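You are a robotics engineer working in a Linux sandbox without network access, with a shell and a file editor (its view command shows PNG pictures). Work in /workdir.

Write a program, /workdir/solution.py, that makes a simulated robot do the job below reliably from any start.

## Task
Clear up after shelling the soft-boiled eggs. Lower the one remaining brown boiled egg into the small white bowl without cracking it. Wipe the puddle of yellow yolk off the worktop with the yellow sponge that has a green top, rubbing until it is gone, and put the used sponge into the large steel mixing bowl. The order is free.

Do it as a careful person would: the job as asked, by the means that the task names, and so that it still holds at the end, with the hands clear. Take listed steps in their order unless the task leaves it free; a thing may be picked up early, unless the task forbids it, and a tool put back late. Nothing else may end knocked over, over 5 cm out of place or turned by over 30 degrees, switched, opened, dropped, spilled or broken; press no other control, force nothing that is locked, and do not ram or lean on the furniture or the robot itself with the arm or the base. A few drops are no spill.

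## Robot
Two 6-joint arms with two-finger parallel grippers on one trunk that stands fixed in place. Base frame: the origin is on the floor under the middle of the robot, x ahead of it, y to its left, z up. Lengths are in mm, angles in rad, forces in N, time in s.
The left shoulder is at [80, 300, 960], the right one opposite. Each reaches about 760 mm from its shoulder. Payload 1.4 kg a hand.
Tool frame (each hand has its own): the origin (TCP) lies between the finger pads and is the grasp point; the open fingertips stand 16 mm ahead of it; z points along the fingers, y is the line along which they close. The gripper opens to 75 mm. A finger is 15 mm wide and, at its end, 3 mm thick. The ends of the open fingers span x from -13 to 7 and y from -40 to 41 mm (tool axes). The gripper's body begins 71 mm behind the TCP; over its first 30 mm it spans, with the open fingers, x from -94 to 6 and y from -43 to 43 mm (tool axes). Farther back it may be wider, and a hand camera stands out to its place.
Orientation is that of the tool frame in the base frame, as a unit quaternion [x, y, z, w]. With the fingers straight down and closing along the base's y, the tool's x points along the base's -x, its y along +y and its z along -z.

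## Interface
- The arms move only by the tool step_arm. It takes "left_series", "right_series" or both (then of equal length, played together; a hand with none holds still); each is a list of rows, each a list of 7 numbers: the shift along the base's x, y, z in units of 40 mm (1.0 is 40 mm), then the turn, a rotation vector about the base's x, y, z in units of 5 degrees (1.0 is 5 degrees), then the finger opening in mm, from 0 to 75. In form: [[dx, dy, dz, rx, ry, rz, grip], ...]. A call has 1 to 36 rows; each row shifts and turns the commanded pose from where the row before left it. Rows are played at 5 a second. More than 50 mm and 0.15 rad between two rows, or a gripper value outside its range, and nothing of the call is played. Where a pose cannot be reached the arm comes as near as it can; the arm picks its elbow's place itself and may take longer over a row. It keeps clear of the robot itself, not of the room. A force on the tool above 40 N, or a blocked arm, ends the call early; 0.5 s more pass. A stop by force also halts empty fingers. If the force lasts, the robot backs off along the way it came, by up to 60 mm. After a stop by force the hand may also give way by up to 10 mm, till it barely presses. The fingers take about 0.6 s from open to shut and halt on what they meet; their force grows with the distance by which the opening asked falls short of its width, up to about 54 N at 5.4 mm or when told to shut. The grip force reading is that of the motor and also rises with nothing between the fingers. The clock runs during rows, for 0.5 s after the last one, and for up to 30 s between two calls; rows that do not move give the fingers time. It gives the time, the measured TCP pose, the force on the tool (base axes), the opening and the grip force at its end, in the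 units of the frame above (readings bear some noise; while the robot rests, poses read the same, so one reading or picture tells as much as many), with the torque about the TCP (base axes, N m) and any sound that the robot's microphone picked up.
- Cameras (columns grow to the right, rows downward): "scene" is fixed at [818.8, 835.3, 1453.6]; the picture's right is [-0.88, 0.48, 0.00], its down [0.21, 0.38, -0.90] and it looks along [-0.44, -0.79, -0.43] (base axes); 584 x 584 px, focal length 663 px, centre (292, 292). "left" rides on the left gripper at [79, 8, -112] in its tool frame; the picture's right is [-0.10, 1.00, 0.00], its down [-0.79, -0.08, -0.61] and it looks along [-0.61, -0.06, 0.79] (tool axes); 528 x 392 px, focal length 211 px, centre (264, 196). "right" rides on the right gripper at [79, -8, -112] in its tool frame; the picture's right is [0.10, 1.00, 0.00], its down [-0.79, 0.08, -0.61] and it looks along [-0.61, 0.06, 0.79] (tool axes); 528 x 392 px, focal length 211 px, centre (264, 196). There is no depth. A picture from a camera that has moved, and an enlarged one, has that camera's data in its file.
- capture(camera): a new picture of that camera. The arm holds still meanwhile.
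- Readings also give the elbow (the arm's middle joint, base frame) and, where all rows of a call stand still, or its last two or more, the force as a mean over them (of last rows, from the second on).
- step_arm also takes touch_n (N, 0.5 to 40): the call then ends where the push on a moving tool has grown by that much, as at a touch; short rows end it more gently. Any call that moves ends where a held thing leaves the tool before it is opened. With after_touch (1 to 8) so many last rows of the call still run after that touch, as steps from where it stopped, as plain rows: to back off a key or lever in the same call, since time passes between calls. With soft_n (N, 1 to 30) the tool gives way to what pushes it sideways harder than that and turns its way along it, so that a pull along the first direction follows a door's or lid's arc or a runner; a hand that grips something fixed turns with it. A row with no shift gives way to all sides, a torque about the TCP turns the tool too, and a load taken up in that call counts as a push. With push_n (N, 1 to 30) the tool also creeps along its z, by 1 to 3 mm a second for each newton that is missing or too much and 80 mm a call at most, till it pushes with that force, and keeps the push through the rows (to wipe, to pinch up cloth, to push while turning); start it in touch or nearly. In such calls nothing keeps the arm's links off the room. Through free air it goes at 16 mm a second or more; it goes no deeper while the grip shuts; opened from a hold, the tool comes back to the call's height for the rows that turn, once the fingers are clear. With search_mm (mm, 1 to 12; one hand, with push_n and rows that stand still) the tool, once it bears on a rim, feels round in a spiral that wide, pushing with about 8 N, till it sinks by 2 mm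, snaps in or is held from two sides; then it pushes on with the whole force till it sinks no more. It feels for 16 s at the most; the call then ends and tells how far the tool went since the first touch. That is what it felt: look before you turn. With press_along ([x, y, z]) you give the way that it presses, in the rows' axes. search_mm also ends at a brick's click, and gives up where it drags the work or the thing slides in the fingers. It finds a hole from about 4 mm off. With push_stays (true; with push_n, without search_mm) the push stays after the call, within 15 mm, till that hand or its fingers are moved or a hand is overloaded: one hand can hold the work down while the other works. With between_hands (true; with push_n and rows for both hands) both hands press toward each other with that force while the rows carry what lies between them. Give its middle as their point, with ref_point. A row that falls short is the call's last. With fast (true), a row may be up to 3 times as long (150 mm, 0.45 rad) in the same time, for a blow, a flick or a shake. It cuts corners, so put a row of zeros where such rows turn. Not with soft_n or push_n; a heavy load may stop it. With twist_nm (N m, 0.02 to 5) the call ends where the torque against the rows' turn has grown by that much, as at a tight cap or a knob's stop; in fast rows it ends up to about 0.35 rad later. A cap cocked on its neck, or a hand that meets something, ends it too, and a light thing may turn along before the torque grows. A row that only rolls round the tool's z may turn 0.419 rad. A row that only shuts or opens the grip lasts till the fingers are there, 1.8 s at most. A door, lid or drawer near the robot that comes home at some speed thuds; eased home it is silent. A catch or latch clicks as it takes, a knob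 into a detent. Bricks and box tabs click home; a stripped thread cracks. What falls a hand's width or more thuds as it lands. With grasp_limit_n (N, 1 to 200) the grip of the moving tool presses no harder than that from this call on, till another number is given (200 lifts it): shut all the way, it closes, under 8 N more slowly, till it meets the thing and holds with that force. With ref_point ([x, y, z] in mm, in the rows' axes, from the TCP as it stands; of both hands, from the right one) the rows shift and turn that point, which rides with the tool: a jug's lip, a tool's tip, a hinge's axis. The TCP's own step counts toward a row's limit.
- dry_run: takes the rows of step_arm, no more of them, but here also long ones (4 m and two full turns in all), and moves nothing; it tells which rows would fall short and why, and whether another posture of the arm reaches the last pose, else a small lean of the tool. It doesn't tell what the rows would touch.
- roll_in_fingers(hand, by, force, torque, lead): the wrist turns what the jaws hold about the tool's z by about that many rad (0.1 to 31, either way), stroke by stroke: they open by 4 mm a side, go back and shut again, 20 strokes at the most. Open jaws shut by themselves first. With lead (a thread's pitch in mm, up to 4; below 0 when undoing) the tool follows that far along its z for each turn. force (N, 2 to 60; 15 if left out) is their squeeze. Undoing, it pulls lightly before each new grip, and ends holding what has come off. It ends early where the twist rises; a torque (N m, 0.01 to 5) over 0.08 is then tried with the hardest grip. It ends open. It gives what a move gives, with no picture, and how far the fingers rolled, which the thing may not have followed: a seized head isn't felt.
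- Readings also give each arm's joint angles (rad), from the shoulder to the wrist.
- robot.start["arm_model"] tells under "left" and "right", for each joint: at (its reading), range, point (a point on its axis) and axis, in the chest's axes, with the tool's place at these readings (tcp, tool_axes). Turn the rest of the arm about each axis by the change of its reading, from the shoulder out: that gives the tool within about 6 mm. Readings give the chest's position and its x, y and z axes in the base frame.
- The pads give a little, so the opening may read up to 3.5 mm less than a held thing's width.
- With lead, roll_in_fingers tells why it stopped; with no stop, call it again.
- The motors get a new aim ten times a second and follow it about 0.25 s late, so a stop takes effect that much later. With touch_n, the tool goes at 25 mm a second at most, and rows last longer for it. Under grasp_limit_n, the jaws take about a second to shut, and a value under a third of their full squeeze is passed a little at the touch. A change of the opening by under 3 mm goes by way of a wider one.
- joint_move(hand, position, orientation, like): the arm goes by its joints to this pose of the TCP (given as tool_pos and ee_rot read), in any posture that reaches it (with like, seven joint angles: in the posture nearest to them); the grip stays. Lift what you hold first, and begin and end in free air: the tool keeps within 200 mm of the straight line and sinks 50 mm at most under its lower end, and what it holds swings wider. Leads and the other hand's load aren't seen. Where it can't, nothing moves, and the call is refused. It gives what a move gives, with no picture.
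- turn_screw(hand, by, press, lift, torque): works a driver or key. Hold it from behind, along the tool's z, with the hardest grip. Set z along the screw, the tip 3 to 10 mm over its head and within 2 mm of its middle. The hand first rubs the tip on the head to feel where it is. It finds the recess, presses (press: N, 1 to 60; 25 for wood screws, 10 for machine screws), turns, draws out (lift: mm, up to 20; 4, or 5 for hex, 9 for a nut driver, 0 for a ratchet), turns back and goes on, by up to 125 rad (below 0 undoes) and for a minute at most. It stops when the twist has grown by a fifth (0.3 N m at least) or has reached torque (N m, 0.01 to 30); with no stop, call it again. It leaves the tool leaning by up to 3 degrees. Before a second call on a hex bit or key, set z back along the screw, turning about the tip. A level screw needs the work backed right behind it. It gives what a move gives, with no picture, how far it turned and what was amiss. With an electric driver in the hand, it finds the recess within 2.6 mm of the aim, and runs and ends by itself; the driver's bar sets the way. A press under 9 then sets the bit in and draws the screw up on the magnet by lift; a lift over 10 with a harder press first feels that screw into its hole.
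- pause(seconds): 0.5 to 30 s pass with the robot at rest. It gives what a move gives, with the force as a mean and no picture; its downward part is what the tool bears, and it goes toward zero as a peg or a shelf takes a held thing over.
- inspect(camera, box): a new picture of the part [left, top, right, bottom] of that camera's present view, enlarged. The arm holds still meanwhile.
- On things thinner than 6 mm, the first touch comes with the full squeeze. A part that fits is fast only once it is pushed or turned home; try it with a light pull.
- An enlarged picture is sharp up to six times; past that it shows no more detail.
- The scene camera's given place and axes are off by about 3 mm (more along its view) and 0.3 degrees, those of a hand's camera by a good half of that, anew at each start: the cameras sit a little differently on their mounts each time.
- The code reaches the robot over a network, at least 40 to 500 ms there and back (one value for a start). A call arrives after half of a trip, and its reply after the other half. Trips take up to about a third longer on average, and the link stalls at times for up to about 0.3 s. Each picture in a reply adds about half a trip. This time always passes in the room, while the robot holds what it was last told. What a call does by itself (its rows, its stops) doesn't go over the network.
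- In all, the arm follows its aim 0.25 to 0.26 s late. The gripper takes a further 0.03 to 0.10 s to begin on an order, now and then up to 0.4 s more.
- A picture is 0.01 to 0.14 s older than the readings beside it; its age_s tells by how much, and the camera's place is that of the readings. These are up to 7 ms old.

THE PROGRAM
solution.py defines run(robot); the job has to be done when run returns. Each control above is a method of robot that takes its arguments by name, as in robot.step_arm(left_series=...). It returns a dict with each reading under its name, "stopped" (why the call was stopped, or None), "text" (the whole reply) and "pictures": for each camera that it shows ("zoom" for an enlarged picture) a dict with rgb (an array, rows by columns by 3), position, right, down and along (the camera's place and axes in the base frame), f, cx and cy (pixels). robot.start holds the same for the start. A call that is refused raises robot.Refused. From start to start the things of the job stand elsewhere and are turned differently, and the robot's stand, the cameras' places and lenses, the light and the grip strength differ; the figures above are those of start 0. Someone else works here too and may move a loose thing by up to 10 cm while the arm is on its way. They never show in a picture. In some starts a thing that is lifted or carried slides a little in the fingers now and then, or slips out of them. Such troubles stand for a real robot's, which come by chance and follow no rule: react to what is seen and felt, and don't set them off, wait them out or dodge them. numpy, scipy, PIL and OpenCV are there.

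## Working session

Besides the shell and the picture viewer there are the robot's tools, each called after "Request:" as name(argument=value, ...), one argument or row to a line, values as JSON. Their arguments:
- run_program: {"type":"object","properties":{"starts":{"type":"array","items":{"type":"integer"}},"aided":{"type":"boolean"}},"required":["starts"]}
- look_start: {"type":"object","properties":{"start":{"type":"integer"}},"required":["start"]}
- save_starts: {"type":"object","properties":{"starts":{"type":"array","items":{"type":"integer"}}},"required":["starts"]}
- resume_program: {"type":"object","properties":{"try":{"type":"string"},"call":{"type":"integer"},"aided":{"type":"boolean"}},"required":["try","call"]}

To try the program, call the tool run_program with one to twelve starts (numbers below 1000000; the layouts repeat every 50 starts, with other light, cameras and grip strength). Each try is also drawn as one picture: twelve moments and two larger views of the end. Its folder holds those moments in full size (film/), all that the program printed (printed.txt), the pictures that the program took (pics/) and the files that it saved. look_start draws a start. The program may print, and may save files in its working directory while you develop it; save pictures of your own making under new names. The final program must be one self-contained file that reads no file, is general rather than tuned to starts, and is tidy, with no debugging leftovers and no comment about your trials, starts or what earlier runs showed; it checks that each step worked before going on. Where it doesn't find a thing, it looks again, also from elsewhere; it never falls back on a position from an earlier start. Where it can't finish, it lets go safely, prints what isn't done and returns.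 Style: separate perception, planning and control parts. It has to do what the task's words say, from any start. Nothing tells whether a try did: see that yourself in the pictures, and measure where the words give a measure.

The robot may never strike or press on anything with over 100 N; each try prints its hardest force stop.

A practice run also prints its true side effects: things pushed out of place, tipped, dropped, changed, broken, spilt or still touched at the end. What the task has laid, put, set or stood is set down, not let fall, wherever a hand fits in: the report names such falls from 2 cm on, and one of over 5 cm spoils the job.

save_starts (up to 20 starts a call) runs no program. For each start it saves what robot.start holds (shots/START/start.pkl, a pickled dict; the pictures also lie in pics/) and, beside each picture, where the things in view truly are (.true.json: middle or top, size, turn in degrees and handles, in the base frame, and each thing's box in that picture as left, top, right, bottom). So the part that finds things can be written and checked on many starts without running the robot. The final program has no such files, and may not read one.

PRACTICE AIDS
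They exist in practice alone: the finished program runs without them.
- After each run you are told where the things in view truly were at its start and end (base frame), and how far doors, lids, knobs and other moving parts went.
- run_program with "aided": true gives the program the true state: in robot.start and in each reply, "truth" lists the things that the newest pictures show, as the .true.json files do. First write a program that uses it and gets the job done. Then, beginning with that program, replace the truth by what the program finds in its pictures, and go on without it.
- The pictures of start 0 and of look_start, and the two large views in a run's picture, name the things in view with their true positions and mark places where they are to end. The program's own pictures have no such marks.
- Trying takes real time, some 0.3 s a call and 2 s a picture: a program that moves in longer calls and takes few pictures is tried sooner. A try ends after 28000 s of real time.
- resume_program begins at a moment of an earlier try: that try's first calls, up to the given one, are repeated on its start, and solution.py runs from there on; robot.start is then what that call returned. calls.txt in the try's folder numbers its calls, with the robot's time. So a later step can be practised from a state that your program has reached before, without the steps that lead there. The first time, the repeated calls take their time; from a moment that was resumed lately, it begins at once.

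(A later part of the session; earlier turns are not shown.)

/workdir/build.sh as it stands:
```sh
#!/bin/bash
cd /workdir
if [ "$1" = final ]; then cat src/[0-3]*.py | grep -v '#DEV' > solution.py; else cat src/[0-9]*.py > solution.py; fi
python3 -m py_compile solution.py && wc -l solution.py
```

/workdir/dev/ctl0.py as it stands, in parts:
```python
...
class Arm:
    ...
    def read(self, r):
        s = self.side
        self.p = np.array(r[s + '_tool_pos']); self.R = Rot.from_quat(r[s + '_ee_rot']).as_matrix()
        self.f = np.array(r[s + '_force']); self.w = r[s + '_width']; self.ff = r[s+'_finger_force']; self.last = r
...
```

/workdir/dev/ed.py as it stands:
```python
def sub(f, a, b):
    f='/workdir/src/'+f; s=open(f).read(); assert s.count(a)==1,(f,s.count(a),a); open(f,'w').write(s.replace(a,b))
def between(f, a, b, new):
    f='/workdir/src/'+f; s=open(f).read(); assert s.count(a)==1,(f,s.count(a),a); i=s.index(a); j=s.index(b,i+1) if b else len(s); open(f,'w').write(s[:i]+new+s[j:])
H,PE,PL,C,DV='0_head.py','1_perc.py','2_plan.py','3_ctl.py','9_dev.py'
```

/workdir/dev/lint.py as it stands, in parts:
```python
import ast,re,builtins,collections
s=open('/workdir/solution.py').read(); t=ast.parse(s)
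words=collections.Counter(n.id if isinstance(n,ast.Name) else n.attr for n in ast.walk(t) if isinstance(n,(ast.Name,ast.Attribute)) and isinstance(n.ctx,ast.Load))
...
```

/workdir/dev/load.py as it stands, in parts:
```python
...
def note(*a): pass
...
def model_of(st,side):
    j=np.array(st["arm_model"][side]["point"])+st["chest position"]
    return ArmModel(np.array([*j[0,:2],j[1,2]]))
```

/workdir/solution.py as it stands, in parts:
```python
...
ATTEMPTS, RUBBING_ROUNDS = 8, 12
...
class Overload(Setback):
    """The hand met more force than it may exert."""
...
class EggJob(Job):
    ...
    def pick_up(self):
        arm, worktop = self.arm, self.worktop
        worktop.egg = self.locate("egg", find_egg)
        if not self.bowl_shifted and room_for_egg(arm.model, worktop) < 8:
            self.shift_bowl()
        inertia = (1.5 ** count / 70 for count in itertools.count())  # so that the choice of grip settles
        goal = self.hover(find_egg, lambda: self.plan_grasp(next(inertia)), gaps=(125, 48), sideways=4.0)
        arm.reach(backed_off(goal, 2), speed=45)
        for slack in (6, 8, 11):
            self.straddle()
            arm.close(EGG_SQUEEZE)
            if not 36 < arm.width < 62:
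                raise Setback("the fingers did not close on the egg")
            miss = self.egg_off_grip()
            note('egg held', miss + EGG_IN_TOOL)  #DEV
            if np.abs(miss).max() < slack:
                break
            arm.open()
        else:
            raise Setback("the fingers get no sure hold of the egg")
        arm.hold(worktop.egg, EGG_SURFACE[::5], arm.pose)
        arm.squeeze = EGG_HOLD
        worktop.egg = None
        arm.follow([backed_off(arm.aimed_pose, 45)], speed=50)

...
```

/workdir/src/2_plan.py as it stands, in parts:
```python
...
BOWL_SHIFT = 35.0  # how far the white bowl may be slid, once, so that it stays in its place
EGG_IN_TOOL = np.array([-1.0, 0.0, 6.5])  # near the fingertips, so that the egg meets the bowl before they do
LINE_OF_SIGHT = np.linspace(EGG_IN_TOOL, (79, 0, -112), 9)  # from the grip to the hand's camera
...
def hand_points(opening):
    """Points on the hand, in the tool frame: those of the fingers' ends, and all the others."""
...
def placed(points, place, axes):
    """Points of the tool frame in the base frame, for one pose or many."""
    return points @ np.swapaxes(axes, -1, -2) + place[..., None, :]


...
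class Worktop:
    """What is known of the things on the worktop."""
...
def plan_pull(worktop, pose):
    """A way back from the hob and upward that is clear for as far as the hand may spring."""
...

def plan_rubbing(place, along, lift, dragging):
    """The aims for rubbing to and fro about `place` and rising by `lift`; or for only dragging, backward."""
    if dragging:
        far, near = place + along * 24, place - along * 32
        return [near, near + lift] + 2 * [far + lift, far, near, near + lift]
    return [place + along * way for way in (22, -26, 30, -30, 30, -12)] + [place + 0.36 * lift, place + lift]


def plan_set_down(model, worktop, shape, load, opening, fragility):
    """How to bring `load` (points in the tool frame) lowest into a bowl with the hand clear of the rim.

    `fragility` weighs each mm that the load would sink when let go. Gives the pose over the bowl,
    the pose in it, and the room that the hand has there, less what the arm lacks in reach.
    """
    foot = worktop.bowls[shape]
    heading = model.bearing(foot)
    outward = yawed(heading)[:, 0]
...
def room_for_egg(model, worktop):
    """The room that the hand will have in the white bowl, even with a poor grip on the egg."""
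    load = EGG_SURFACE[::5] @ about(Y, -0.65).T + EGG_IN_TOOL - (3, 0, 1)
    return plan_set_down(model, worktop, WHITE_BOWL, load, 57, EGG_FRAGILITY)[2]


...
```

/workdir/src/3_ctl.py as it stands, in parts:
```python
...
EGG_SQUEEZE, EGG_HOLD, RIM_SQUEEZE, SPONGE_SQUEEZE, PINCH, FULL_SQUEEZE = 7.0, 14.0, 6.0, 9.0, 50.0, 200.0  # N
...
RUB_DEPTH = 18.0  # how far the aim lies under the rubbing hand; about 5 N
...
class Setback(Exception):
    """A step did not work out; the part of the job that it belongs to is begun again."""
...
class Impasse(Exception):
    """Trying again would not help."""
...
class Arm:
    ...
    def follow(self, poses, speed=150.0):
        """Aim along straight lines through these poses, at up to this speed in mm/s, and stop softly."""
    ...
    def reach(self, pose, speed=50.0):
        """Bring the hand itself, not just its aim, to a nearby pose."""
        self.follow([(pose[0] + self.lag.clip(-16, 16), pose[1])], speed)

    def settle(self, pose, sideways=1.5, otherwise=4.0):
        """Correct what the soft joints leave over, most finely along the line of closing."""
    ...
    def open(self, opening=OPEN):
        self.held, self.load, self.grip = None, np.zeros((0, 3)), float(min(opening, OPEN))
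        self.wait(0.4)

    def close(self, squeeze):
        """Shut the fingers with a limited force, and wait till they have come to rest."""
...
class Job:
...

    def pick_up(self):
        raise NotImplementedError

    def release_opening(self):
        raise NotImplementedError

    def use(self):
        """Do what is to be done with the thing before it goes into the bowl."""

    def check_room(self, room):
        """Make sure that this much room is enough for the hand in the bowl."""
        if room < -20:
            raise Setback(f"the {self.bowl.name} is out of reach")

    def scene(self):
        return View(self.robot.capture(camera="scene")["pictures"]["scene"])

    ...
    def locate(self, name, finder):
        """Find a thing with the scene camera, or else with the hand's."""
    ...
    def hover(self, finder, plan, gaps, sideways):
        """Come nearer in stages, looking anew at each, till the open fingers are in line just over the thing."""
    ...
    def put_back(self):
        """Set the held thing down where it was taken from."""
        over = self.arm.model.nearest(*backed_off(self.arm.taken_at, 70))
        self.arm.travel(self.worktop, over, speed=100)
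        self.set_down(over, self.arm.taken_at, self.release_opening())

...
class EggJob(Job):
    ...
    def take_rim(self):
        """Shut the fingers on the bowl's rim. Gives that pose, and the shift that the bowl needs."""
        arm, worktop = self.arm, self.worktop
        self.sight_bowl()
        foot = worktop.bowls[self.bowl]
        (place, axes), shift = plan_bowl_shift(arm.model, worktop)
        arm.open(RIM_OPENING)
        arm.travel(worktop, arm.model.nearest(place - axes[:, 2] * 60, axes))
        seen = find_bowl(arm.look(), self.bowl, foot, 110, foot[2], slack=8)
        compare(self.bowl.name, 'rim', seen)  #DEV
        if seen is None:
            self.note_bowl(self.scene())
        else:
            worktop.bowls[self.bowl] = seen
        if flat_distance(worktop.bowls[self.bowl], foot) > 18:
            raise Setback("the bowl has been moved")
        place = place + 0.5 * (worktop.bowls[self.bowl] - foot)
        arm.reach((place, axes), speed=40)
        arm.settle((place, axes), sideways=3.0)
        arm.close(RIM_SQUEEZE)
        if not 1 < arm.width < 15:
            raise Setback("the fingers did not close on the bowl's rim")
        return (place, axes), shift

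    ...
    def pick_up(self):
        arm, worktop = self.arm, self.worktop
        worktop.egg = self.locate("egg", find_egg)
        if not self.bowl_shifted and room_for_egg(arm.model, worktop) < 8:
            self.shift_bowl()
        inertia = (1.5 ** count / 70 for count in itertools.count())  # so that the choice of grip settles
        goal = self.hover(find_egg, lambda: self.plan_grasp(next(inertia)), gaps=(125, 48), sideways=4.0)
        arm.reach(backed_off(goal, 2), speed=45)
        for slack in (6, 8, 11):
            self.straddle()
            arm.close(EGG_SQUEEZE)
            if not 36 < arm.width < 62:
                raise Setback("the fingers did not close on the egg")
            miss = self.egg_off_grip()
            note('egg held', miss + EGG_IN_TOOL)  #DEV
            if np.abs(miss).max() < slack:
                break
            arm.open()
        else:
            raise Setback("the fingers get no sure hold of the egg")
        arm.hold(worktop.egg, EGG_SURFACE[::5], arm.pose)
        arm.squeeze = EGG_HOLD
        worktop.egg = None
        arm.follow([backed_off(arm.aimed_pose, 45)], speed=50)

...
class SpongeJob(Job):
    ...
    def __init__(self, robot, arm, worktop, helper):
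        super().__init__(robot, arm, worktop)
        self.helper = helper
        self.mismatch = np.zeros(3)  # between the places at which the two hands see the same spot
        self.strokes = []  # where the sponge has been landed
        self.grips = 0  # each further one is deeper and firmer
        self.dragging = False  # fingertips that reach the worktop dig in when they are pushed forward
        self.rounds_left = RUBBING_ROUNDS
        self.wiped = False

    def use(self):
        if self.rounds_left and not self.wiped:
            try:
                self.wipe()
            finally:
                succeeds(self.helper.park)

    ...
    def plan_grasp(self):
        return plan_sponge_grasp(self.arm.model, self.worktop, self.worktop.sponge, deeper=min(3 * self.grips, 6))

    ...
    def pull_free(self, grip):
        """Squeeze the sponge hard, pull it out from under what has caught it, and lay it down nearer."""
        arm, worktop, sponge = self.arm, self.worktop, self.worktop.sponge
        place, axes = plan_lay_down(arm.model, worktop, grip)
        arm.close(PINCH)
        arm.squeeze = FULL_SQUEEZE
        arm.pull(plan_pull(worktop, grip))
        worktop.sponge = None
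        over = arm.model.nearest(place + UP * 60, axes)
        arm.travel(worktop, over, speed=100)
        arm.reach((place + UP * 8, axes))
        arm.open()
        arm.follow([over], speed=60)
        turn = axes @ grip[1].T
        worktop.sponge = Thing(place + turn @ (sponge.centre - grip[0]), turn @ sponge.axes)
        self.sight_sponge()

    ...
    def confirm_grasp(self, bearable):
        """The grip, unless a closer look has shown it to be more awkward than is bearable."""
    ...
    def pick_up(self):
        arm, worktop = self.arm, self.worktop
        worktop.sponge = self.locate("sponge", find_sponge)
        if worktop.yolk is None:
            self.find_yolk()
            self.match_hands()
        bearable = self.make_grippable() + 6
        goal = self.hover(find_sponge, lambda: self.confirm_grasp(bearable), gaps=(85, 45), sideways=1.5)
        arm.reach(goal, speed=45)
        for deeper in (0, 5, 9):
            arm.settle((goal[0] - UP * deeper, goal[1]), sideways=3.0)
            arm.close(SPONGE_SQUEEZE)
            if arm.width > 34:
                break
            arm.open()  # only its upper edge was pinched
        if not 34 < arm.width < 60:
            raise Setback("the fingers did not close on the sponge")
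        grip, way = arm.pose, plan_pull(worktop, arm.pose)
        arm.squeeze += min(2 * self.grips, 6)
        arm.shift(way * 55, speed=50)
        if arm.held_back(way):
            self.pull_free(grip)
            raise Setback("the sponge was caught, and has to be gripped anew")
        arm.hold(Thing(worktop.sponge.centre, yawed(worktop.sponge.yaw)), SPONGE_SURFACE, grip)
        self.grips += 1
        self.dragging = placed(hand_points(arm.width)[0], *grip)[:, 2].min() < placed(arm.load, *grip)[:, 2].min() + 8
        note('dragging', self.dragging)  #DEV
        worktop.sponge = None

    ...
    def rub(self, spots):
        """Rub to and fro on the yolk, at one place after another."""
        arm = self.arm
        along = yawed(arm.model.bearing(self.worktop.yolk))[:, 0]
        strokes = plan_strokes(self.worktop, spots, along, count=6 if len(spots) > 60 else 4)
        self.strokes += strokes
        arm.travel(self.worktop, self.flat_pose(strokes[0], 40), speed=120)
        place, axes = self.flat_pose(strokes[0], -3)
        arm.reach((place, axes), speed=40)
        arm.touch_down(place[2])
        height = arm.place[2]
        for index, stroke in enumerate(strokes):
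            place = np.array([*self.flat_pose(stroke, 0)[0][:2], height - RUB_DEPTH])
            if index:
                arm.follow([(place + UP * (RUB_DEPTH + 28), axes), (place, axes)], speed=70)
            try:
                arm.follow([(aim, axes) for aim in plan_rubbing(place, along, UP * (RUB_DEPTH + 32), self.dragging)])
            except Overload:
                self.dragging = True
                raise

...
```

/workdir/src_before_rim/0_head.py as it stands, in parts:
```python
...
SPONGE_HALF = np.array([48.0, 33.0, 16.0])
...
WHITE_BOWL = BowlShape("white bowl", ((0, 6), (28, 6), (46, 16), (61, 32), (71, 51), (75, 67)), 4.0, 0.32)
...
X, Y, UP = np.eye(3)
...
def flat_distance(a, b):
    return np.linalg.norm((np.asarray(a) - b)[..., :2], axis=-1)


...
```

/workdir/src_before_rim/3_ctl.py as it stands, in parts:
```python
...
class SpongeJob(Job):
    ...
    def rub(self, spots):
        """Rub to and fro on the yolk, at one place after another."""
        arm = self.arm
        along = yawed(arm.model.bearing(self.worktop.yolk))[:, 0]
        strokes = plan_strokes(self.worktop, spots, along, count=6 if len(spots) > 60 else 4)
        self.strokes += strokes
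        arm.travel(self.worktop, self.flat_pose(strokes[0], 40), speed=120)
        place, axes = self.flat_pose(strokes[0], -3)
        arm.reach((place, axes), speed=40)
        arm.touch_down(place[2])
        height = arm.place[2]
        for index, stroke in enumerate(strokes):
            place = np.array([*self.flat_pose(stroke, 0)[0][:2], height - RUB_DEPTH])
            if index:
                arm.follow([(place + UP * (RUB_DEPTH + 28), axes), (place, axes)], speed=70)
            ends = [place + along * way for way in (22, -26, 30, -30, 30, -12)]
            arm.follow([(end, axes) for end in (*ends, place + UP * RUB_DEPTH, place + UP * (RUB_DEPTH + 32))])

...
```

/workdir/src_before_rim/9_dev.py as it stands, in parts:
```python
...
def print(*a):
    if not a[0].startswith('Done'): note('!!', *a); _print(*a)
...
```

```bash
cd /workdir && cp -r src src_046 && cat dev/ed.py && cat > /tmp/e.py <<'EOF'
exec(open('/workdir/dev/ed.py').read())
sub(PL,'EGG_IN_TOOL = np.array([-1.0, 0.0, 6.5])  # near the fingertips, so that the egg meets the bowl before they do',
       'EGG_IN_TOOL = np.array([-1.0, 0.0, 4.0])  # well on the pads, yet so that the egg meets the bowl before the tips do')
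between(PL,'def plan_rubbing(','def plan_set_down(','''def plan_rubbing(place, along, lift):
    """The aims for rubbing to and fro about `place`, and then rising by `lift`."""
    return [place + along * way for way in (22, -26, 30, -30, 30, -12)] + [place + 0.36 * lift, place + lift]


''')
sub(C,'''        self.dragging = False  # fingertips that reach the worktop dig in when they are pushed forward
''','''        self.jammed = False  # in rubbing, as when the sponge has ridden up and the fingertips dig in
''')
sub(C,'''    def use(self):
        if self.rounds_left and not self.wiped:
''','''    def use(self):
        if self.jammed:
            self.grips = 0
            self.put_back()
            self.pick_up()
        if self.rounds_left and not self.wiped:
''')
sub(C,'deeper=min(3 * self.grips, 6))','deeper=min(2 * self.grips, 4))')
between(C,'''        goal = self.hover(find_sponge, lambda: self.confirm_grasp''','''        grip, way = arm.pose, plan_pull(worktop, arm.pose)''',
'''        self.grasp(self.hover(find_sponge, lambda: self.confirm_grasp(bearable), gaps=(85, 45), sideways=1.5))
''')
sub(C,'''    def pick_up(self):
        arm, worktop = self.arm, self.worktop
        worktop.sponge = self.locate("sponge", find_sponge)
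''','''    def grasp(self, goal):
        """Shut the fingers on the sponge: below its upper edge, but with their tips well off the worktop."""
        arm, (place, axes) = self.arm, goal
        underside = self.worktop.sponge.centre[2] - SPONGE_HALF[2]
        arm.reach(goal, speed=45)
        lag = arm.lag
        arm.settle(goal, sideways=3.0)
        for _ in range(5):
            arm.close(SPONGE_SQUEEZE)
            clearance = placed(hand_points(arm.width)[0], *arm.pose)[:, 2].min() - underside
            note('clearance', clearance, arm.width)  #DEV
            if 34 < arm.width < 60 and clearance > 8:
                return
            if arm.width >= 60 or (arm.width <= 34 and clearance < 12):
                break
            wanted = 14 if arm.width > 34 else np.clip(clearance - 5, 10, 16)
            aim = np.array([*place[:2], arm.place[2] + wanted - clearance]) + lag
            arm.open()
            arm.follow([(aim + UP * 28, axes), (aim, axes)], speed=45)  # from rest, the joints would stick and jump
        raise Setback("the fingers did not close on the sponge")

    def pick_up(self):
        arm, worktop = self.arm, self.worktop
        self.jammed = False
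        worktop.sponge = self.locate("sponge", find_sponge)
''')
between(C,'''        self.dragging = placed(''','''        worktop.sponge = None

    def flat_pose''','')
sub(C,'UP * (RUB_DEPTH + 32), self.dragging)])','UP * (RUB_DEPTH + 32))])')
sub(C,'self.dragging = True','self.jammed = True')
sub(C,'''        arm, worktop = self.arm, self.worktop
        worktop.egg = self.locate("egg", find_egg)
''','''        arm, worktop = self.arm, self.worktop
        if arm.heard_crash:
            raise Impasse("the egg has broken")
        worktop.egg = self.locate("egg", find_egg)
''')
sub(C,'for slack in (6, 8, 11):','for slack in (5.5, 7.5, 11):')
EOF
python3 /tmp/e.py && grep -n "dragging" src/*.py; ./build.sh; grep -n -A12 "r reach<pick_up" runs/036_start226/log.txt | cut -c1-180 | head -60; ls shots | wc -l; cat dev/load.py
```

```text
def sub(f, a, b):
    f='/workdir/src/'+f; s=open(f).read(); assert s.count(a)==1,(f,s.count(a),a); open(f,'w').write(s.replace(a,b))
def between(f, a, b, new):
    f='/workdir/src/'+f; s=open(f).read(); assert s.count(a)==1,(f,s.count(a),a); i=s.index(a); j=s.index(b,i+1) if b else len(s); open(f,'w').write(s[:i]+new+s[j:])
H,PE,PL,C,DV='0_head.py','1_perc.py','2_plan.py','3_ctl.py','9_dev.py'
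1900 solution.py
106:97 r reach<pick_up 6 [ 599.1 -175.8  947.8] h34 t35 lag [ 2  0 -8] F4 w75.0 0.1 | [ 604 -182  916] y35 932.0 tool [18 -8 27] 
107-98 r shift<settle 2 [ 602.9 -175.5  943.1] h34 t35 lag [  0  -1 -12] F3 w75.0 0.1 | [ 605 -182  918] y37 937.0 tool [16 -6 19] 
108-99 r shift<settle 2 [ 606.3 -176.8  932.9] h33 t36 lag [-5 -1 -9] F10 w75.0 0.0 | [ 608 -186  924] y39 951.0 tool [ 8 -8  5] 
109-100 r shift<settle 1 [ 601.2 -178.2  924.4] h33 t35 lag [-5  2  0] F9 w75.0 0.0 | [ 618 -194  933] y30 965.0 tool [ -9 -23  -4] 
110-101 r shift<close 3 [ 599.  -178.2  926.7] h33 t34 lag [ 0  1 -2] F7 w75.0 0.0 | [ 616 -194  933] y28 965.0 tool [ -8 -23  -2] 
111-105 r wait<close<pick_up 2 [ 599.  -176.9  925.1] h33 t34 lag [ 0 -1 -1] F6 w26.9 7.2 | [ 604 -176  933] y33 965.0 tool [-8 -2 -4] 
112-106 r wait<close<pick_up 2 [ 599.  -176.9  925.1] h33 t34 lag [ 0 -1 -1] F4 w26.9 7.7 | [ 604 -176  933] y33 965.0 tool [-8 -2 -4] 
113-108 r wait<open<pick_up 2 [ 598.9 -176.6  925.1] h33 t34 lag [ 0 -1 -1] F1 w74.8 0.1 | [ 604 -176  933] y33 965.0 tool [-8 -2 -4] 
114-109 r shift<close 3 [ 598.9 -176.6  925.1] h33 t34 lag [0 0 0] F3 w74.8 0.1 | [ 604 -176  933] y33 965.0 tool [-8 -2 -4] 
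115-113 r wait<close<pick_up 2 [ 598.6 -176.2  924.2] h33 t34 lag [ 0 -1  1] F2 w26.6 7.2 | [ 604 -175  933] y33 965.0 tool [-9 -2 -4] 
116-114 r wait<close<pick_up 2 [ 598.6 -176.2  924.2] h33 t34 lag [ 0 -1  1] F1 w26.6 7.7 | [ 604 -175  933] y33 965.0 tool [-9 -2 -4] 
117-115 r wait<open<pick_up 2 [ 598.7 -176.4  924.3] h33 t34 lag [ 0 -1  0] F3 w74.8 0.1 | [ 604 -175  933] y33 965.0 tool [-9 -2 -4] 
118-117 r shift<close 3 [ 598.5 -175.9  924.3] h33 t34 lag [ 0 -1  0] F4 w74.8 0.1 | [ 604 -175  933] y33 965.0 tool [-9 -2 -4] 
--
163:158 r reach<pick_up 8 [ 577.7 -133.1  930. ] h32 t34 lag [ 0  3 -8] F2 w75.0 0.1 | [ 579 -133  916] y32 932.0 tool [ 7 -1 12] 
164-159 r shift<settle 1 [ 576.  -130.7  927.8] h32 t34 lag [-1  3 -6] F6 w75.0 0.1 | [ 579 -133  916] y32 932.0 tool [ 6 -3 11] 
165-160 r shift<close 3 [ 576.2 -131.2  927.6] h32 t34 lag [ 0  2 -3] F3 w75.0 0.0 | [ 579 -133  916] y32 932.0 tool [ 5 -3 10] 
166-163 r wait<close<pick_up 2 [ 577.1 -130.1  929.9] h33 t34 lag [-1  1 -5] F2 w45.1 5.2 | [ 578 -132  917] y33 934.0 tool [ 7 -2 11] 
167-164 r wait<close<pick_up 2 [ 577.1 -130.1  930. ] h33 t34 lag [-1  1 -5] F2 w45.1 6.3 | [ 578 -132  917] y33 934.0 tool [ 8 -2 11] 
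168-166 r shift<pick_up 8 [ 530.3 -131.   948.1] h33 t34 lag [-2  2  4] F4 w42.0 5.7 | [ 532 -132  933] y33 952.0 tool [ 8 -2 13] 
169-168 r travel<stand_by 5 [ 546.3 -172.2 1002.3] h26 t35 lag [ 0 -1 -2] F6 w42.0 5.7 | [ 547 -171  988] y26 1006.0 tool [ 7  1 12] 
170-renewed aim [ 0.1 -1.4 -2.2]
171-173 l travel<watch_yolk 18 [ 362.3   76.3 1117.7] h-36 t40 lag [ 2 -3  0] F2 w56.0 0.1 | [550 274 928] y-33  tool [ 95 271 167] 
172-  view 20 look_at_yolk offsets [ 1.5 -1.   2.1 -1. ]
173-  view 21 look_at_yolk offsets [ 1.5 -1.   2.1 -1. ]
174-mismatch [554.6 -75.3 900. ] [  5.9 -10.7   0. ]
175-  view 22 look_at_yolk offsets [ 1.6 -1.   2.2 -1. ]
40
import sys,pickle,json,glob
sys.path.insert(0,'/workdir/dev')
def note(*a): pass
exec(''.join(open(f'/workdir/src/{n}').read() for n in ('0_head.py','1_perc.py','2_plan.py')))
np.set_printoptions(precision=1,suppress=True,linewidth=200)
from data import *
def model_of(st,side):
    j=np.array(st["arm_model"][side]["point"])+st["chest position"]
    return ArmModel(np.array([*j[0,:2],j[1,2]]))
```

```bash
cd /workdir && cat dev/data.py | head -30; cat > /tmp/room.py <<'EOF'
exec(open('/workdir/dev/load.py').read())
import os
for s in range(40):
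    st=pickle.load(open(f'/workdir/shots/{s}/start.pkl','rb'))
    T=[t for f in glob.glob(f'/workdir/shots/{s}/pics/*scene.true.json') for t in (lambda j: j if isinstance(j,list) else j['things'])(json.load(open(f)))]
    b=[t for t in T if t['name']=='cereal bowl'][0]
    w=Worktop(); w.bowls[WHITE_BOWL]=np.array([*b['centre'][:2],900.]); m=model_of(st,'left')
    r=[]
    for z in (6.5,4):
        EGG_IN_TOOL[2]=z; r.append(room_for_egg(m,w))
    if min(r)<14: print(s,int(flat_distance(w.bowls[WHITE_BOWL],m.base)),np.array(r))
EOF
python3 /tmp/room.py
```

```text
import pickle, json, glob, numpy as np, cv2, math
def shot(i):
    d=pickle.load(open(f'/workdir/shots/{i}/start.pkl','rb')); T={}
    for f in glob.glob(f'/workdir/shots/{i}/pics/*.true.json'):
        for t in json.load(open(f))['things']: T[t['name']]=t
    return d,T
def loadpic(f):
    c=json.load(open(f[:-4]+'.json')); c={k:(np.array(v) if isinstance(v,list) else v) for k,v in c.items()}
    c['rgb']=cv2.imread(f)[:,:,::-1].copy(); return c
def spyaw(t):
    c = np.array(t['corners']); a, b = c[0]-c[1], c[2]-c[1]
    d = a if np.linalg.norm(a[:2]) > np.linalg.norm(b[:2]) else b
    return math.degrees(math.atan2(d[1], d[0]))
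2 637 [8.1 6.2]
6 626 [9.2 9.5]
16 608 [12.4 10.8]
19 614 [11.3 10.8]
33 563 [15.1 13.8]
34 568 [13.7 13.8]
```

```bash
cd /workdir && cat > /tmp/e.py <<'EOF'
exec(open('/workdir/dev/ed.py').read())
sub(C,'room_for_egg(arm.model, worktop) < 8','room_for_egg(arm.model, worktop) < 5.5')
EOF
python3 /tmp/e.py; ./build.sh && python3 - <<'EOF'
s=open('/workdir/solution.py').read()
a='''        arm.reach(goal, speed=45)
        lag = arm.lag
'''
assert a in s
s=s.replace(a,'''        if not self.strokes:
            k = (-12, 10)[int(self.robot.start["pictures"]["scene"]["rgb"].sum()) % 2]; note('TEST offset', k); goal = (goal[0] + UP * k, goal[1])
'''+a)
a='''UP * (RUB_DEPTH + 32))])
'''
assert a in s
s=s.replace(a,a+'''                if index == 2 and self.rounds_left == RUBBING_ROUNDS - 1: raise Overload("TEST jam")
''')
open('/workdir/solution.py','w').write(s)
EOF
```

```text
1900 solution.py
```

Request:
run_program(
  starts=[660,702,108,620,622,623,625,626],
  aided=true,
)

```text
start 660: the program ran to its end; ended at 1149 s after 505 calls; force stops 1, the hardest at 40 N; side effects: none; picture: runs/047_start660/film.png
truly, at the start (base frame, mm): boiled egg middle [560.0, 187.0, 920.0], turned -70.0 degrees; cereal bowl middle [530.0, 389.0, 934.0], turned 84.0 degrees; sponge middle [635.0, -62.0, 916.0]; steel mixing bowl middle [597.0, -368.0, 950.0], turned -84.0 degrees; back right burner knob middle [769.0, -117.0, 916.0], turned to 0.0 degrees (shut 0.0, open 150.0); front right burner knob middle [769.0, -51.0, 916.0], turned to 0.0 degrees (shut 0.0, open 150.0)
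truly, at the end (base frame, mm): boiled egg middle [541.0, 392.0, 928.0], turned -15.0 degrees; cereal bowl middle [530.0, 389.0, 934.0], turned 84.0 degrees; sponge middle [592.0, -370.0, 925.0]; steel mixing bowl middle [597.0, -368.0, 950.0], turned -84.0 degrees
truly, parts that move: back right burner knob turns from 0 (shut) to 150 (open) degrees: 0 at the start, 0 to 0 on the way, 0 at the end; front right burner knob turns from 0 (shut) to 150 (open) degrees: 0 at the start, 0 to 0 on the way, 0 at the end; back left burner knob turns from 0 (shut) to 150 (open) degrees: 0 at the start, 0 to 0 on the way, 0 at the end; front left burner knob turns from 0 (shut) to 150 (open) degrees: 0 at the start, 0 to 0 on the way, 0 at the end; middle burner knob turns from 0 (shut) to 150 (open) degrees: 0 at the start, 0 to 0 on the way, 0 at the end; top wide unit pan drawer slides from 0 (shut) to 660 (open) mm: 0 at the start, 0 to 0 on the way, 0 at the end; second narrow unit drawer slides from 0 (shut) to 660 (open) mm: 0 at the start, 0 to 0 on the way, 0 at the end
Setback: the fingers did not close on the sponge
Setback: the fingers did not close on the sponge
Setback: the fingers did not close on the sponge
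Setback: the fingers did not close on the sponge
Setback: TEST jam
NOT done: wiping up the yolk
RESULT True False True

start 702: the program ran to its end; ended at 390 s after 182 calls; force stops 0; side effects: none; picture: runs/047_start702/film.png
truly, at the start (base frame, mm): boiled egg middle [660.0, 187.0, 920.0], turned -70.0 degrees; cereal bowl middle [685.0, 425.0, 934.0], turned 9.0 degrees; sponge middle [764.0, -26.0, 916.0]; steel mixing bowl middle [668.0, -393.0, 950.0], turned 104.0 degrees
truly, at the end (base frame, mm): boiled egg middle [694.0, 417.0, 928.0], turned 68.0 degrees; cereal bowl middle [688.0, 427.0, 934.0], turned 6.0 degrees; sponge middle [675.0, -396.0, 926.0]; steel mixing bowl middle [668.0, -393.0, 950.0], turned 104.0 degrees
truly, parts that move: back left burner knob turns from 0 (shut) to 150 (open) degrees: 0 at the start, 0 to 0 on the way, 0 at the end; front left burner knob turns from 0 (shut) to 150 (open) degrees: 0 at the start, 0 to 0 on the way, 0 at the end; middle burner knob turns from 0 (shut) to 150 (open) degrees: 0 at the start, 0 to 0 on the way, 0 at the end; front right burner knob turns from 0 (shut) to 150 (open) degrees: 0 at the start, 0 to 0 on the way, 0 at the end; back right burner knob turns from 0 (shut) to 150 (open) degrees: 0 at the start, 0 to 0 on the way, 0 at the end; top wide unit pan drawer slides from 0 (shut) to 660 (open) mm: 0 at the start, 0 to 0 on the way, 0 at the end; second narrow unit drawer slides from 0 (shut) to 660 (open) mm: 0 at the start, 0 to 0 on the way, 0 at the end; middle wide unit pan drawer slides from 0 (shut) to 660 (open) mm: 0 at the start, 0 to 0 on the way, 0 at the end
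Setback: TEST jam
RESULT True True True

start 108: the program ran to its end; ended at 647 s after 234 calls; force stops 0; side effects: none; picture: runs/047_start108/film.png
truly, at the start (base frame, mm): boiled egg middle [610.0, 137.0, 920.0], turned -70.0 degrees; cereal bowl middle [588.0, 308.0, 934.0], turned 103.0 degrees; sponge middle [639.0, -127.0, 916.0]; steel mixing bowl middle [640.0, -361.0, 950.0], turned -133.0 degrees; back right burner knob middle [819.0, -167.0, 916.0], turned to 0.0 degrees (shut 0.0, open 150.0)
truly, at the end (base frame, mm): boiled egg middle [596.0, 310.0, 928.0], turned -32.0 degrees; cereal bowl middle [588.0, 308.0, 934.0], turned 103.0 degrees; sponge middle [637.0, -361.0, 924.0]; steel mixing bowl middle [640.0, -361.0, 950.0], turned -133.0 degrees
truly, parts that move: back right burner knob turns from 0 (shut) to 150 (open) degrees: 0 at the start, 0 to 0 on the way, 0 at the end; back left burner knob turns from 0 (shut) to 150 (open) degrees: 0 at the start, 0 to 0 on the way, 0 at the end; front left burner knob turns from 0 (shut) to 150 (open) degrees: 0 at the start, 0 to 0 on the way, 0 at the end; middle burner knob turns from 0 (shut) to 150 (open) degrees: 0 at the start, 0 to 0 on the way, 0 at the end; front right burner knob turns from 0 (shut) to 150 (open) degrees: 0 at the start, 0 to 0 on the way, 0 at the end; top wide unit pan drawer slides from 0 (shut) to 660 (open) mm: 0 at the start, 0 to 0 on the way, 0 at the end; second narrow unit drawer slides from 0 (shut) to 660 (open) mm: 0 at the start, 0 to 0 on the way, 0 at the end
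Setback: TEST jam
RESULT True True True

start 620: the program ran to its end; ended at 717 s after 261 calls; force stops 0; side effects: none; picture: runs/047_start620/film.png
truly, at the start (base frame, mm): boiled egg middle [560.0, 87.0, 920.0], turned -70.0 degrees; cereal bowl middle [529.0, 324.0, 934.0], turned -131.0 degrees; sponge middle [620.0, -183.0, 916.0]; steel mixing bowl middle [561.0, -391.0, 950.0], turned -169.0 degrees
truly, at the end (base frame, mm): boiled egg middle [534.0, 339.0, 928.0], turned -89.0 degrees; cereal bowl middle [529.0, 324.0, 934.0], turned -131.0 degrees; sponge middle [559.0, -393.0, 925.0]; steel mixing bowl middle [561.0, -391.0, 950.0], turned -169.0 degrees
truly, parts that move: back left burner knob turns from 0 (shut) to 150 (open) degrees: 0 at the start, 0 to 0 on the way, 0 at the end; front left burner knob turns from 0 (shut) to 150 (open) degrees: 0 at the start, 0 to 0 on the way, 0 at the end; middle burner knob turns from 0 (shut) to 150 (open) degrees: 0 at the start, 0 to 0 on the way, 0 at the end; front right burner knob turns from 0 (shut) to 150 (open) degrees: 0 at the start, 0 to 0 on the way, 0 at the end; top narrow unit drawer slides from 0 (shut) to 660 (open) mm: 0 at the start, 0 to 0 on the way, 0 at the end; back right burner knob turns from 0 (shut) to 150 (open) degrees: 0 at the start, 0 to 0 on the way, 0 at the end; top wide unit pan drawer slides from 0 (shut) to 660 (open) mm: 0 at the start, 0 to 0 on the way, 0 at the end; second narrow unit drawer slides from 0 (shut) to 660 (open) mm: 0 at the start, 0 to 0 on the way, 0 at the end
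Setback: the fingers did not close on the sponge
Setback: TEST jam
RESULT True True True

start 622: the program ran to its end; ended at 706 s after 354 calls; force stops 0; side effects: none; picture: runs/047_start622/film.png
truly, at the start (base frame, mm): boiled egg middle [560.0, 187.0, 920.0], turned -70.0 degrees; cereal bowl middle [535.0, 349.0, 934.0], turned 93.0 degrees; sponge middle [517.0, -87.0, 916.0]; steel mixing bowl middle [598.0, -382.0, 950.0], turned 91.0 degrees; back right burner knob middle [769.0, -117.0, 916.0], turned to 0.0 degrees (shut 0.0, open 150.0)
truly, at the end (base frame, mm): boiled egg middle [533.0, 316.0, 928.0], turned -136.0 degrees; cereal bowl middle [540.0, 314.0, 934.0], turned 99.0 degrees; sponge middle [591.0, -383.0, 925.0]; steel mixing bowl middle [598.0, -382.0, 950.0], turned 91.0 degrees
truly, parts that move: back right burner knob turns from 0 (shut) to 150 (open) degrees: 0 at the start, 0 to 0 on the way, 0 at the end; back left burner knob turns from 0 (shut) to 150 (open) degrees: 0 at the start, 0 to 0 on the way, 0 at the end; front left burner knob turns from 0 (shut) to 150 (open) degrees: 0 at the start, 0 to 0 on the way, 0 at the end; middle burner knob turns from 0 (shut) to 150 (open) degrees: 0 at the start, 0 to 0 on the way, 0 at the end; front right burner knob turns from 0 (shut) to 150 (open) degrees: 0 at the start, 0 to 0 on the way, 0 at the end; top narrow unit drawer slides from 0 (shut) to 660 (open) mm: 0 at the start, 0 to 0 on the way, 0 at the end; top wide unit pan drawer slides from 0 (shut) to 660 (open) mm: 0 at the start, 0 to 0 on the way, 0 at the end; second narrow unit drawer slides from 0 (shut) to 660 (open) mm: 0 at the start, 0 to 0 on the way, 0 at the end
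Setback: the egg is no longer in view
Setback: the bowl stood too near the egg
Setback: the egg is not between the fingers
Setback: the fingers do not come to rest round the egg
Setback: the fingers do not come to rest round the egg
Setback: the fingers did not close on the sponge
Setback: TEST jam
Setback: a force holds the hand back
Setback: a force holds the hand back
RESULT True True True

start 623: the program ran to its end; ended at 349 s after 174 calls; force stops 0; side effects: none; picture: runs/047_start623/film.png
truly, at the start (base frame, mm): boiled egg middle [510.0, 187.0, 920.0], turned -70.0 degrees; cereal bowl middle [539.0, 388.0, 934.0], turned 110.0 degrees; sponge middle [592.0, -71.0, 916.0]; steel mixing bowl middle [533.0, -318.0, 950.0], turned 102.0 degrees; back left burner knob middle [719.0, 147.0, 916.0], turned to 0.0 degrees (shut 0.0, open 150.0)
truly, at the end (base frame, mm): boiled egg middle [549.0, 406.0, 929.0], turned -76.0 degrees; cereal bowl middle [539.0, 388.0, 934.0], turned 110.0 degrees; sponge middle [529.0, -320.0, 925.0]; steel mixing bowl middle [533.0, -318.0, 950.0], turned 102.0 degrees
truly, parts that move: back left burner knob turns from 0 (shut) to 150 (open) degrees: 0 at the start, 0 to 0 on the way, 0 at the end; front left burner knob turns from 0 (shut) to 150 (open) degrees: 0 at the start, 0 to 0 on the way, 0 at the end; middle burner knob turns from 0 (shut) to 150 (open) degrees: 0 at the start, 0 to 0 on the way, 0 at the end; front right burner knob turns from 0 (shut) to 150 (open) degrees: 0 at the start, 0 to 0 on the way, 0 at the end; back right burner knob turns from 0 (shut) to 150 (open) degrees: 0 at the start, 0 to 0 on the way, 0 at the end; top wide unit pan drawer slides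 from 0 (shut) to 660 (open) mm: 0 at the start, 0 to 0 on the way, 0 at the end; second narrow unit drawer slides from 0 (shut) to 660 (open) mm: 0 at the start, 0 to 0 on the way, 0 at the end
Setback: TEST jam
RESULT True True True

start 625: the program ran to its end; ended at 362 s after 170 calls; force stops 0; side effects: none; picture: runs/047_start625/film.png
truly, at the start (base frame, mm): boiled egg middle [460.0, 237.0, 920.0], turned -70.0 degrees; cereal bowl middle [514.0, 398.0, 934.0], turned 41.0 degrees; sponge middle [499.0, -54.0, 916.0]; steel mixing bowl middle [476.0, -247.0, 950.0], turned -5.0 degrees; back left burner knob middle [669.0, 197.0, 916.0], turned to 0.0 degrees (shut 0.0, open 150.0); front left burner knob middle [669.0, 131.0, 916.0], turned to 0.0 degrees (shut 0.0, open 150.0); middle burner knob middle [669.0, 65.0, 916.0], turned to 0.0 degrees (shut 0.0, open 150.0)
truly, at the end (base frame, mm): boiled egg middle [526.0, 402.0, 928.0], turned 7.0 degrees; cereal bowl middle [514.0, 398.0, 934.0], turned 41.0 degrees; sponge middle [473.0, -249.0, 924.0]; steel mixing bowl middle [476.0, -247.0, 950.0], turned -5.0 degrees; back left burner knob middle [669.0, 197.0, 916.0], turned to 0.0 degrees (shut 0.0, open 150.0)
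truly, parts that move: back left burner knob turns from 0 (shut) to 150 (open) degrees: 0 at the start, 0 to 0 on the way, 0 at the end; front left burner knob turns from 0 (shut) to 150 (open) degrees: 0 at the start, 0 to 0 on the way, 0 at the end; middle burner knob turns from 0 (shut) to 150 (open) degrees: 0 at the start, 0 to 0 on the way, 0 at the end; front right burner knob turns from 0 (shut) to 150 (open) degrees: 0 at the start, 0 to 0 on the way, 0 at the end; back right burner knob turns from 0 (shut) to 150 (open) degrees: 0 at the start, 0 to 0 on the way, 0 at the end; top wide unit pan drawer slides from 0 (shut) to 660 (open) mm: 0 at the start, 0 to 0 on the way, 0 at the end
Setback: TEST jam
RESULT True True True

start 626: the program ran to its end; ended at 504 s after 225 calls; force stops 0; side effects: none; picture: runs/047_start626/film.png
truly, at the start (base frame, mm): boiled egg middle [560.0, 87.0, 920.0], turned -70.0 degrees; cereal bowl middle [540.0, 270.0, 934.0], turned -91.0 degrees; sponge middle [599.0, -182.0, 916.0]; steel mixing bowl middle [581.0, -395.0, 950.0], turned 10.0 degrees; back right burner knob middle [769.0, -217.0, 916.0], turned to 0.0 degrees (shut 0.0, open 150.0); front right burner knob middle [769.0, -151.0, 916.0], turned to 0.0 degrees (shut 0.0, open 150.0); top wide unit pan drawer middle [786.0, -185.0, 775.0], slid to 0.0 (shut 0.0, open 660.0); middle burner knob middle [769.0, -85.0, 916.0], turned to 0.0 degrees (shut 0.0, open 150.0)
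truly, at the end (base frame, mm): boiled egg middle [546.0, 272.0, 928.0], turned -30.0 degrees; cereal bowl middle [540.0, 270.0, 934.0], turned -91.0 degrees; sponge middle [578.0, -395.0, 925.0]; steel mixing bowl middle [581.0, -395.0, 950.0], turned 10.0 degrees
truly, parts that move: back right burner knob turns from 0 (shut) to 150 (open) degrees: 0 at the start, 0 to 0 on the way, 0 at the end; front right burner knob turns from 0 (shut) to 150 (open) degrees: 0 at the start, 0 to 0 on the way, 0 at the end; top wide unit pan drawer slides from 0 (shut) to 660 (open) mm: 0 at the start, 0 to 0 on the way, 0 at the end; middle burner knob turns from 0 (shut) to 150 (open) degrees: 0 at the start, 0 to 0 on the way, 0 at the end; back left burner knob turns from 0 (shut) to 150 (open) degrees: 0 at the start, 0 to 0 on the way, 0 at the end; front left burner knob turns from 0 (shut) to 150 (open) degrees: 0 at the start, 0 to 0 on the way, 0 at the end; second narrow unit drawer slides from 0 (shut) to 660 (open) mm: 0 at the start, 0 to 0 on the way, 0 at the end; middle wide unit pan drawer slides from 0 (shut) to 660 (open) mm: 0 at the start, 0 to 0 on the way, 0 at the end
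Setback: the fingers did not close on the sponge
Setback: TEST jam
RESULT True True True
```

```bash
cd /workdir && for s in 660 702 108 620 622 623 625 626; do echo "== $s"; grep -E "^clearance|TEST offset|^!!|^smears" runs/047_start$s/log.txt | sed 's/seen.*//; s/Setback: //' | tr '\n' ';'; echo; done; python3 egggrip.py 47
```

```text
== 660
TEST offset 10;clearance 37.25 0.00;clearance 28.69 1.20;clearance 26.25 0.40;clearance 10.90 0.00;!! the fingers did not close on the sponge;TEST offset 10;clearance 27.85 18.70;clearance 24.50 8.20;clearance 28.06 1.60;clearance 25.06 0.00;clearance 6.80 0.00;!! the fingers did not close on the sponge;TEST offset 10;clearance 32.68 0.00;clearance 31.87 0.00;clearance 29.60 0.00;clearance 25.28 0.00;clearance 10.99 0.00;!! the fingers did not close on the sponge;TEST offset 10;clearance 28.14 8.20;clearance 30.74 0.00;clearance 27.34 0.00;clearance 4.93 0.00;!! the fingers did not close on the sponge;TEST offset 10;clearance 25.09 31.60;clearance 20.54 34.30;smears 9198 ;!! TEST jam;clearance 20.55 36.30;smears 2373 ;smears 49 ;smears 34 ;smears 15 ;smears 25 ;smears 31 ;smears 46 ;smears 15 ;smears 15 ;smears 15 ;smears 16 ;smears 15 ;!! NOT done: wiping up the yolk;
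== 702
TEST offset 10;clearance 29.46 29.00;clearance 24.02 38.00;smears 5961 ;!! TEST jam;clearance 20.12 41.50;smears 720 ;smears 0 ;
== 108
TEST offset -12;clearance 5.37 50.80;clearance 7.40 48.30;clearance 5.97 49.50;clearance 12.64 42.60;smears 6681 ;!! TEST jam;clearance 20.38 35.90;smears 1793 ;smears 106 ;smears 26 ;smears 10 ;smears 0 ;
== 620
TEST offset 10;clearance 27.87 3.10;clearance 25.21 0.60;clearance 23.13 0.10;clearance 13.15 0.00;clearance 6.83 0.00;!! the fingers did not close on the sponge;TEST offset 10;clearance 26.84 22.30;clearance 22.02 36.90;smears 10173 ;!! TEST jam;clearance 18.40 38.70;smears 3653 ;smears 338 ;smears 65 ;smears 35 ;smears 0 ;
== 622
!! the egg is no longer in view;!! the bowl stood too near the egg;!! the egg is not between the fingers;!! the fingers do not come to rest round the egg;!! the fingers do not come to rest round the egg;TEST offset 10;clearance 29.12 2.50;clearance 22.39 0.00;clearance 11.57 0.00;!! the fingers did not close on the sponge;TEST offset 10;clearance 28.04 24.50;clearance 18.73 37.70;smears 6376 ;!! TEST jam;clearance 17.35 38.60;smears 2407 ;smears 546 ;!! a force holds the hand back;smears 103 ;!! a force holds the hand back;smears 44 ;smears 0 ;
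== 623
TEST offset -12;clearance 3.48 47.90;clearance 8.11 47.00;smears 4074 ;!! TEST jam;clearance 17.38 37.50;smears 135 ;smears 0 ;
== 625
TEST offset 10;clearance 27.43 28.80;clearance 14.82 45.10;smears 2818 ;!! TEST jam;clearance 15.35 45.60;smears 681 ;smears 0 ;
== 626
TEST offset 10;clearance 31.37 0.00;clearance 23.06 0.00;clearance 14.71 0.00;clearance 12.89 0.00;clearance 8.65 0.00;!! the fingers did not close on the sponge;TEST offset 10;clearance 29.02 25.90;clearance 14.70 43.80;smears 4993 ;!! TEST jam;clearance 18.46 37.80;smears 1228 ;smears 99 ;smears 0 ;
047_start108 t 33 obl -33 -68 61 w 47.8 47.6 47.6 f 14.9 seen [0.6 1.9 6.7] true [-3.  2.  9.] [-4. -1. 11.] [-2. -1.  8.] <<<
047_start620 t 32 obl -17 -47 3 w 45.0 44.7 44.7 f 13.6 seen [-5.2  0.6  2.5] true [-2.  1.  2.] [-3. -1.  3.] [-3.  2.  3.] <<<
047_start622 t 41 obl 47 50 10 w 49.9 49.7 49.1 f 15.7 seen [-4.4 -3.2  4.2] true [-3.  2.  6.] [-6.  3.  7.] [-2. -1.  7.] <<<
047_start623 t 26 obl -7 -52 -18 w 43.4 43.1 43.1 f 15.6 seen [-1.3  1.6  5.9] true [-12.   0.   6.] [-13.  -2.   8.] [-9.  5.  3.] 
047_start625 t 20 obl -22 -56 -14 w 43.1 42.8 42.8 f 16.1 seen [-1.   1.2  4.3] true [-4.  0. 10.] [-6. -1. 10.] [-4. -2. 11.] 
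047_start626 t 29 obl -25 -73 14 w 45.8 45.6 45.6 f 15.2 seen [-2.5 -2.2  7.4] true [-3.  1.  9.] [-3. -1.  9.] [-3.  3. 10.] <<<
047_start660 t 26 obl -28 -73 40 w 45.6 45.6 45.6 f 16.4 seen [-4.4 -1.1  2.9] true [-11.  -2.   4.] [-11.  -3.   5.] [-8.  2.  4.] <<<
047_start702 t 47 obl -27 -72 -55 w 45.8 45.5 45.5 f 14.7 seen [-2.8  1.7  1.1] true [5. 1. 1.] [3. 0. 2.] [ 6. -4.  1.] <<<
```

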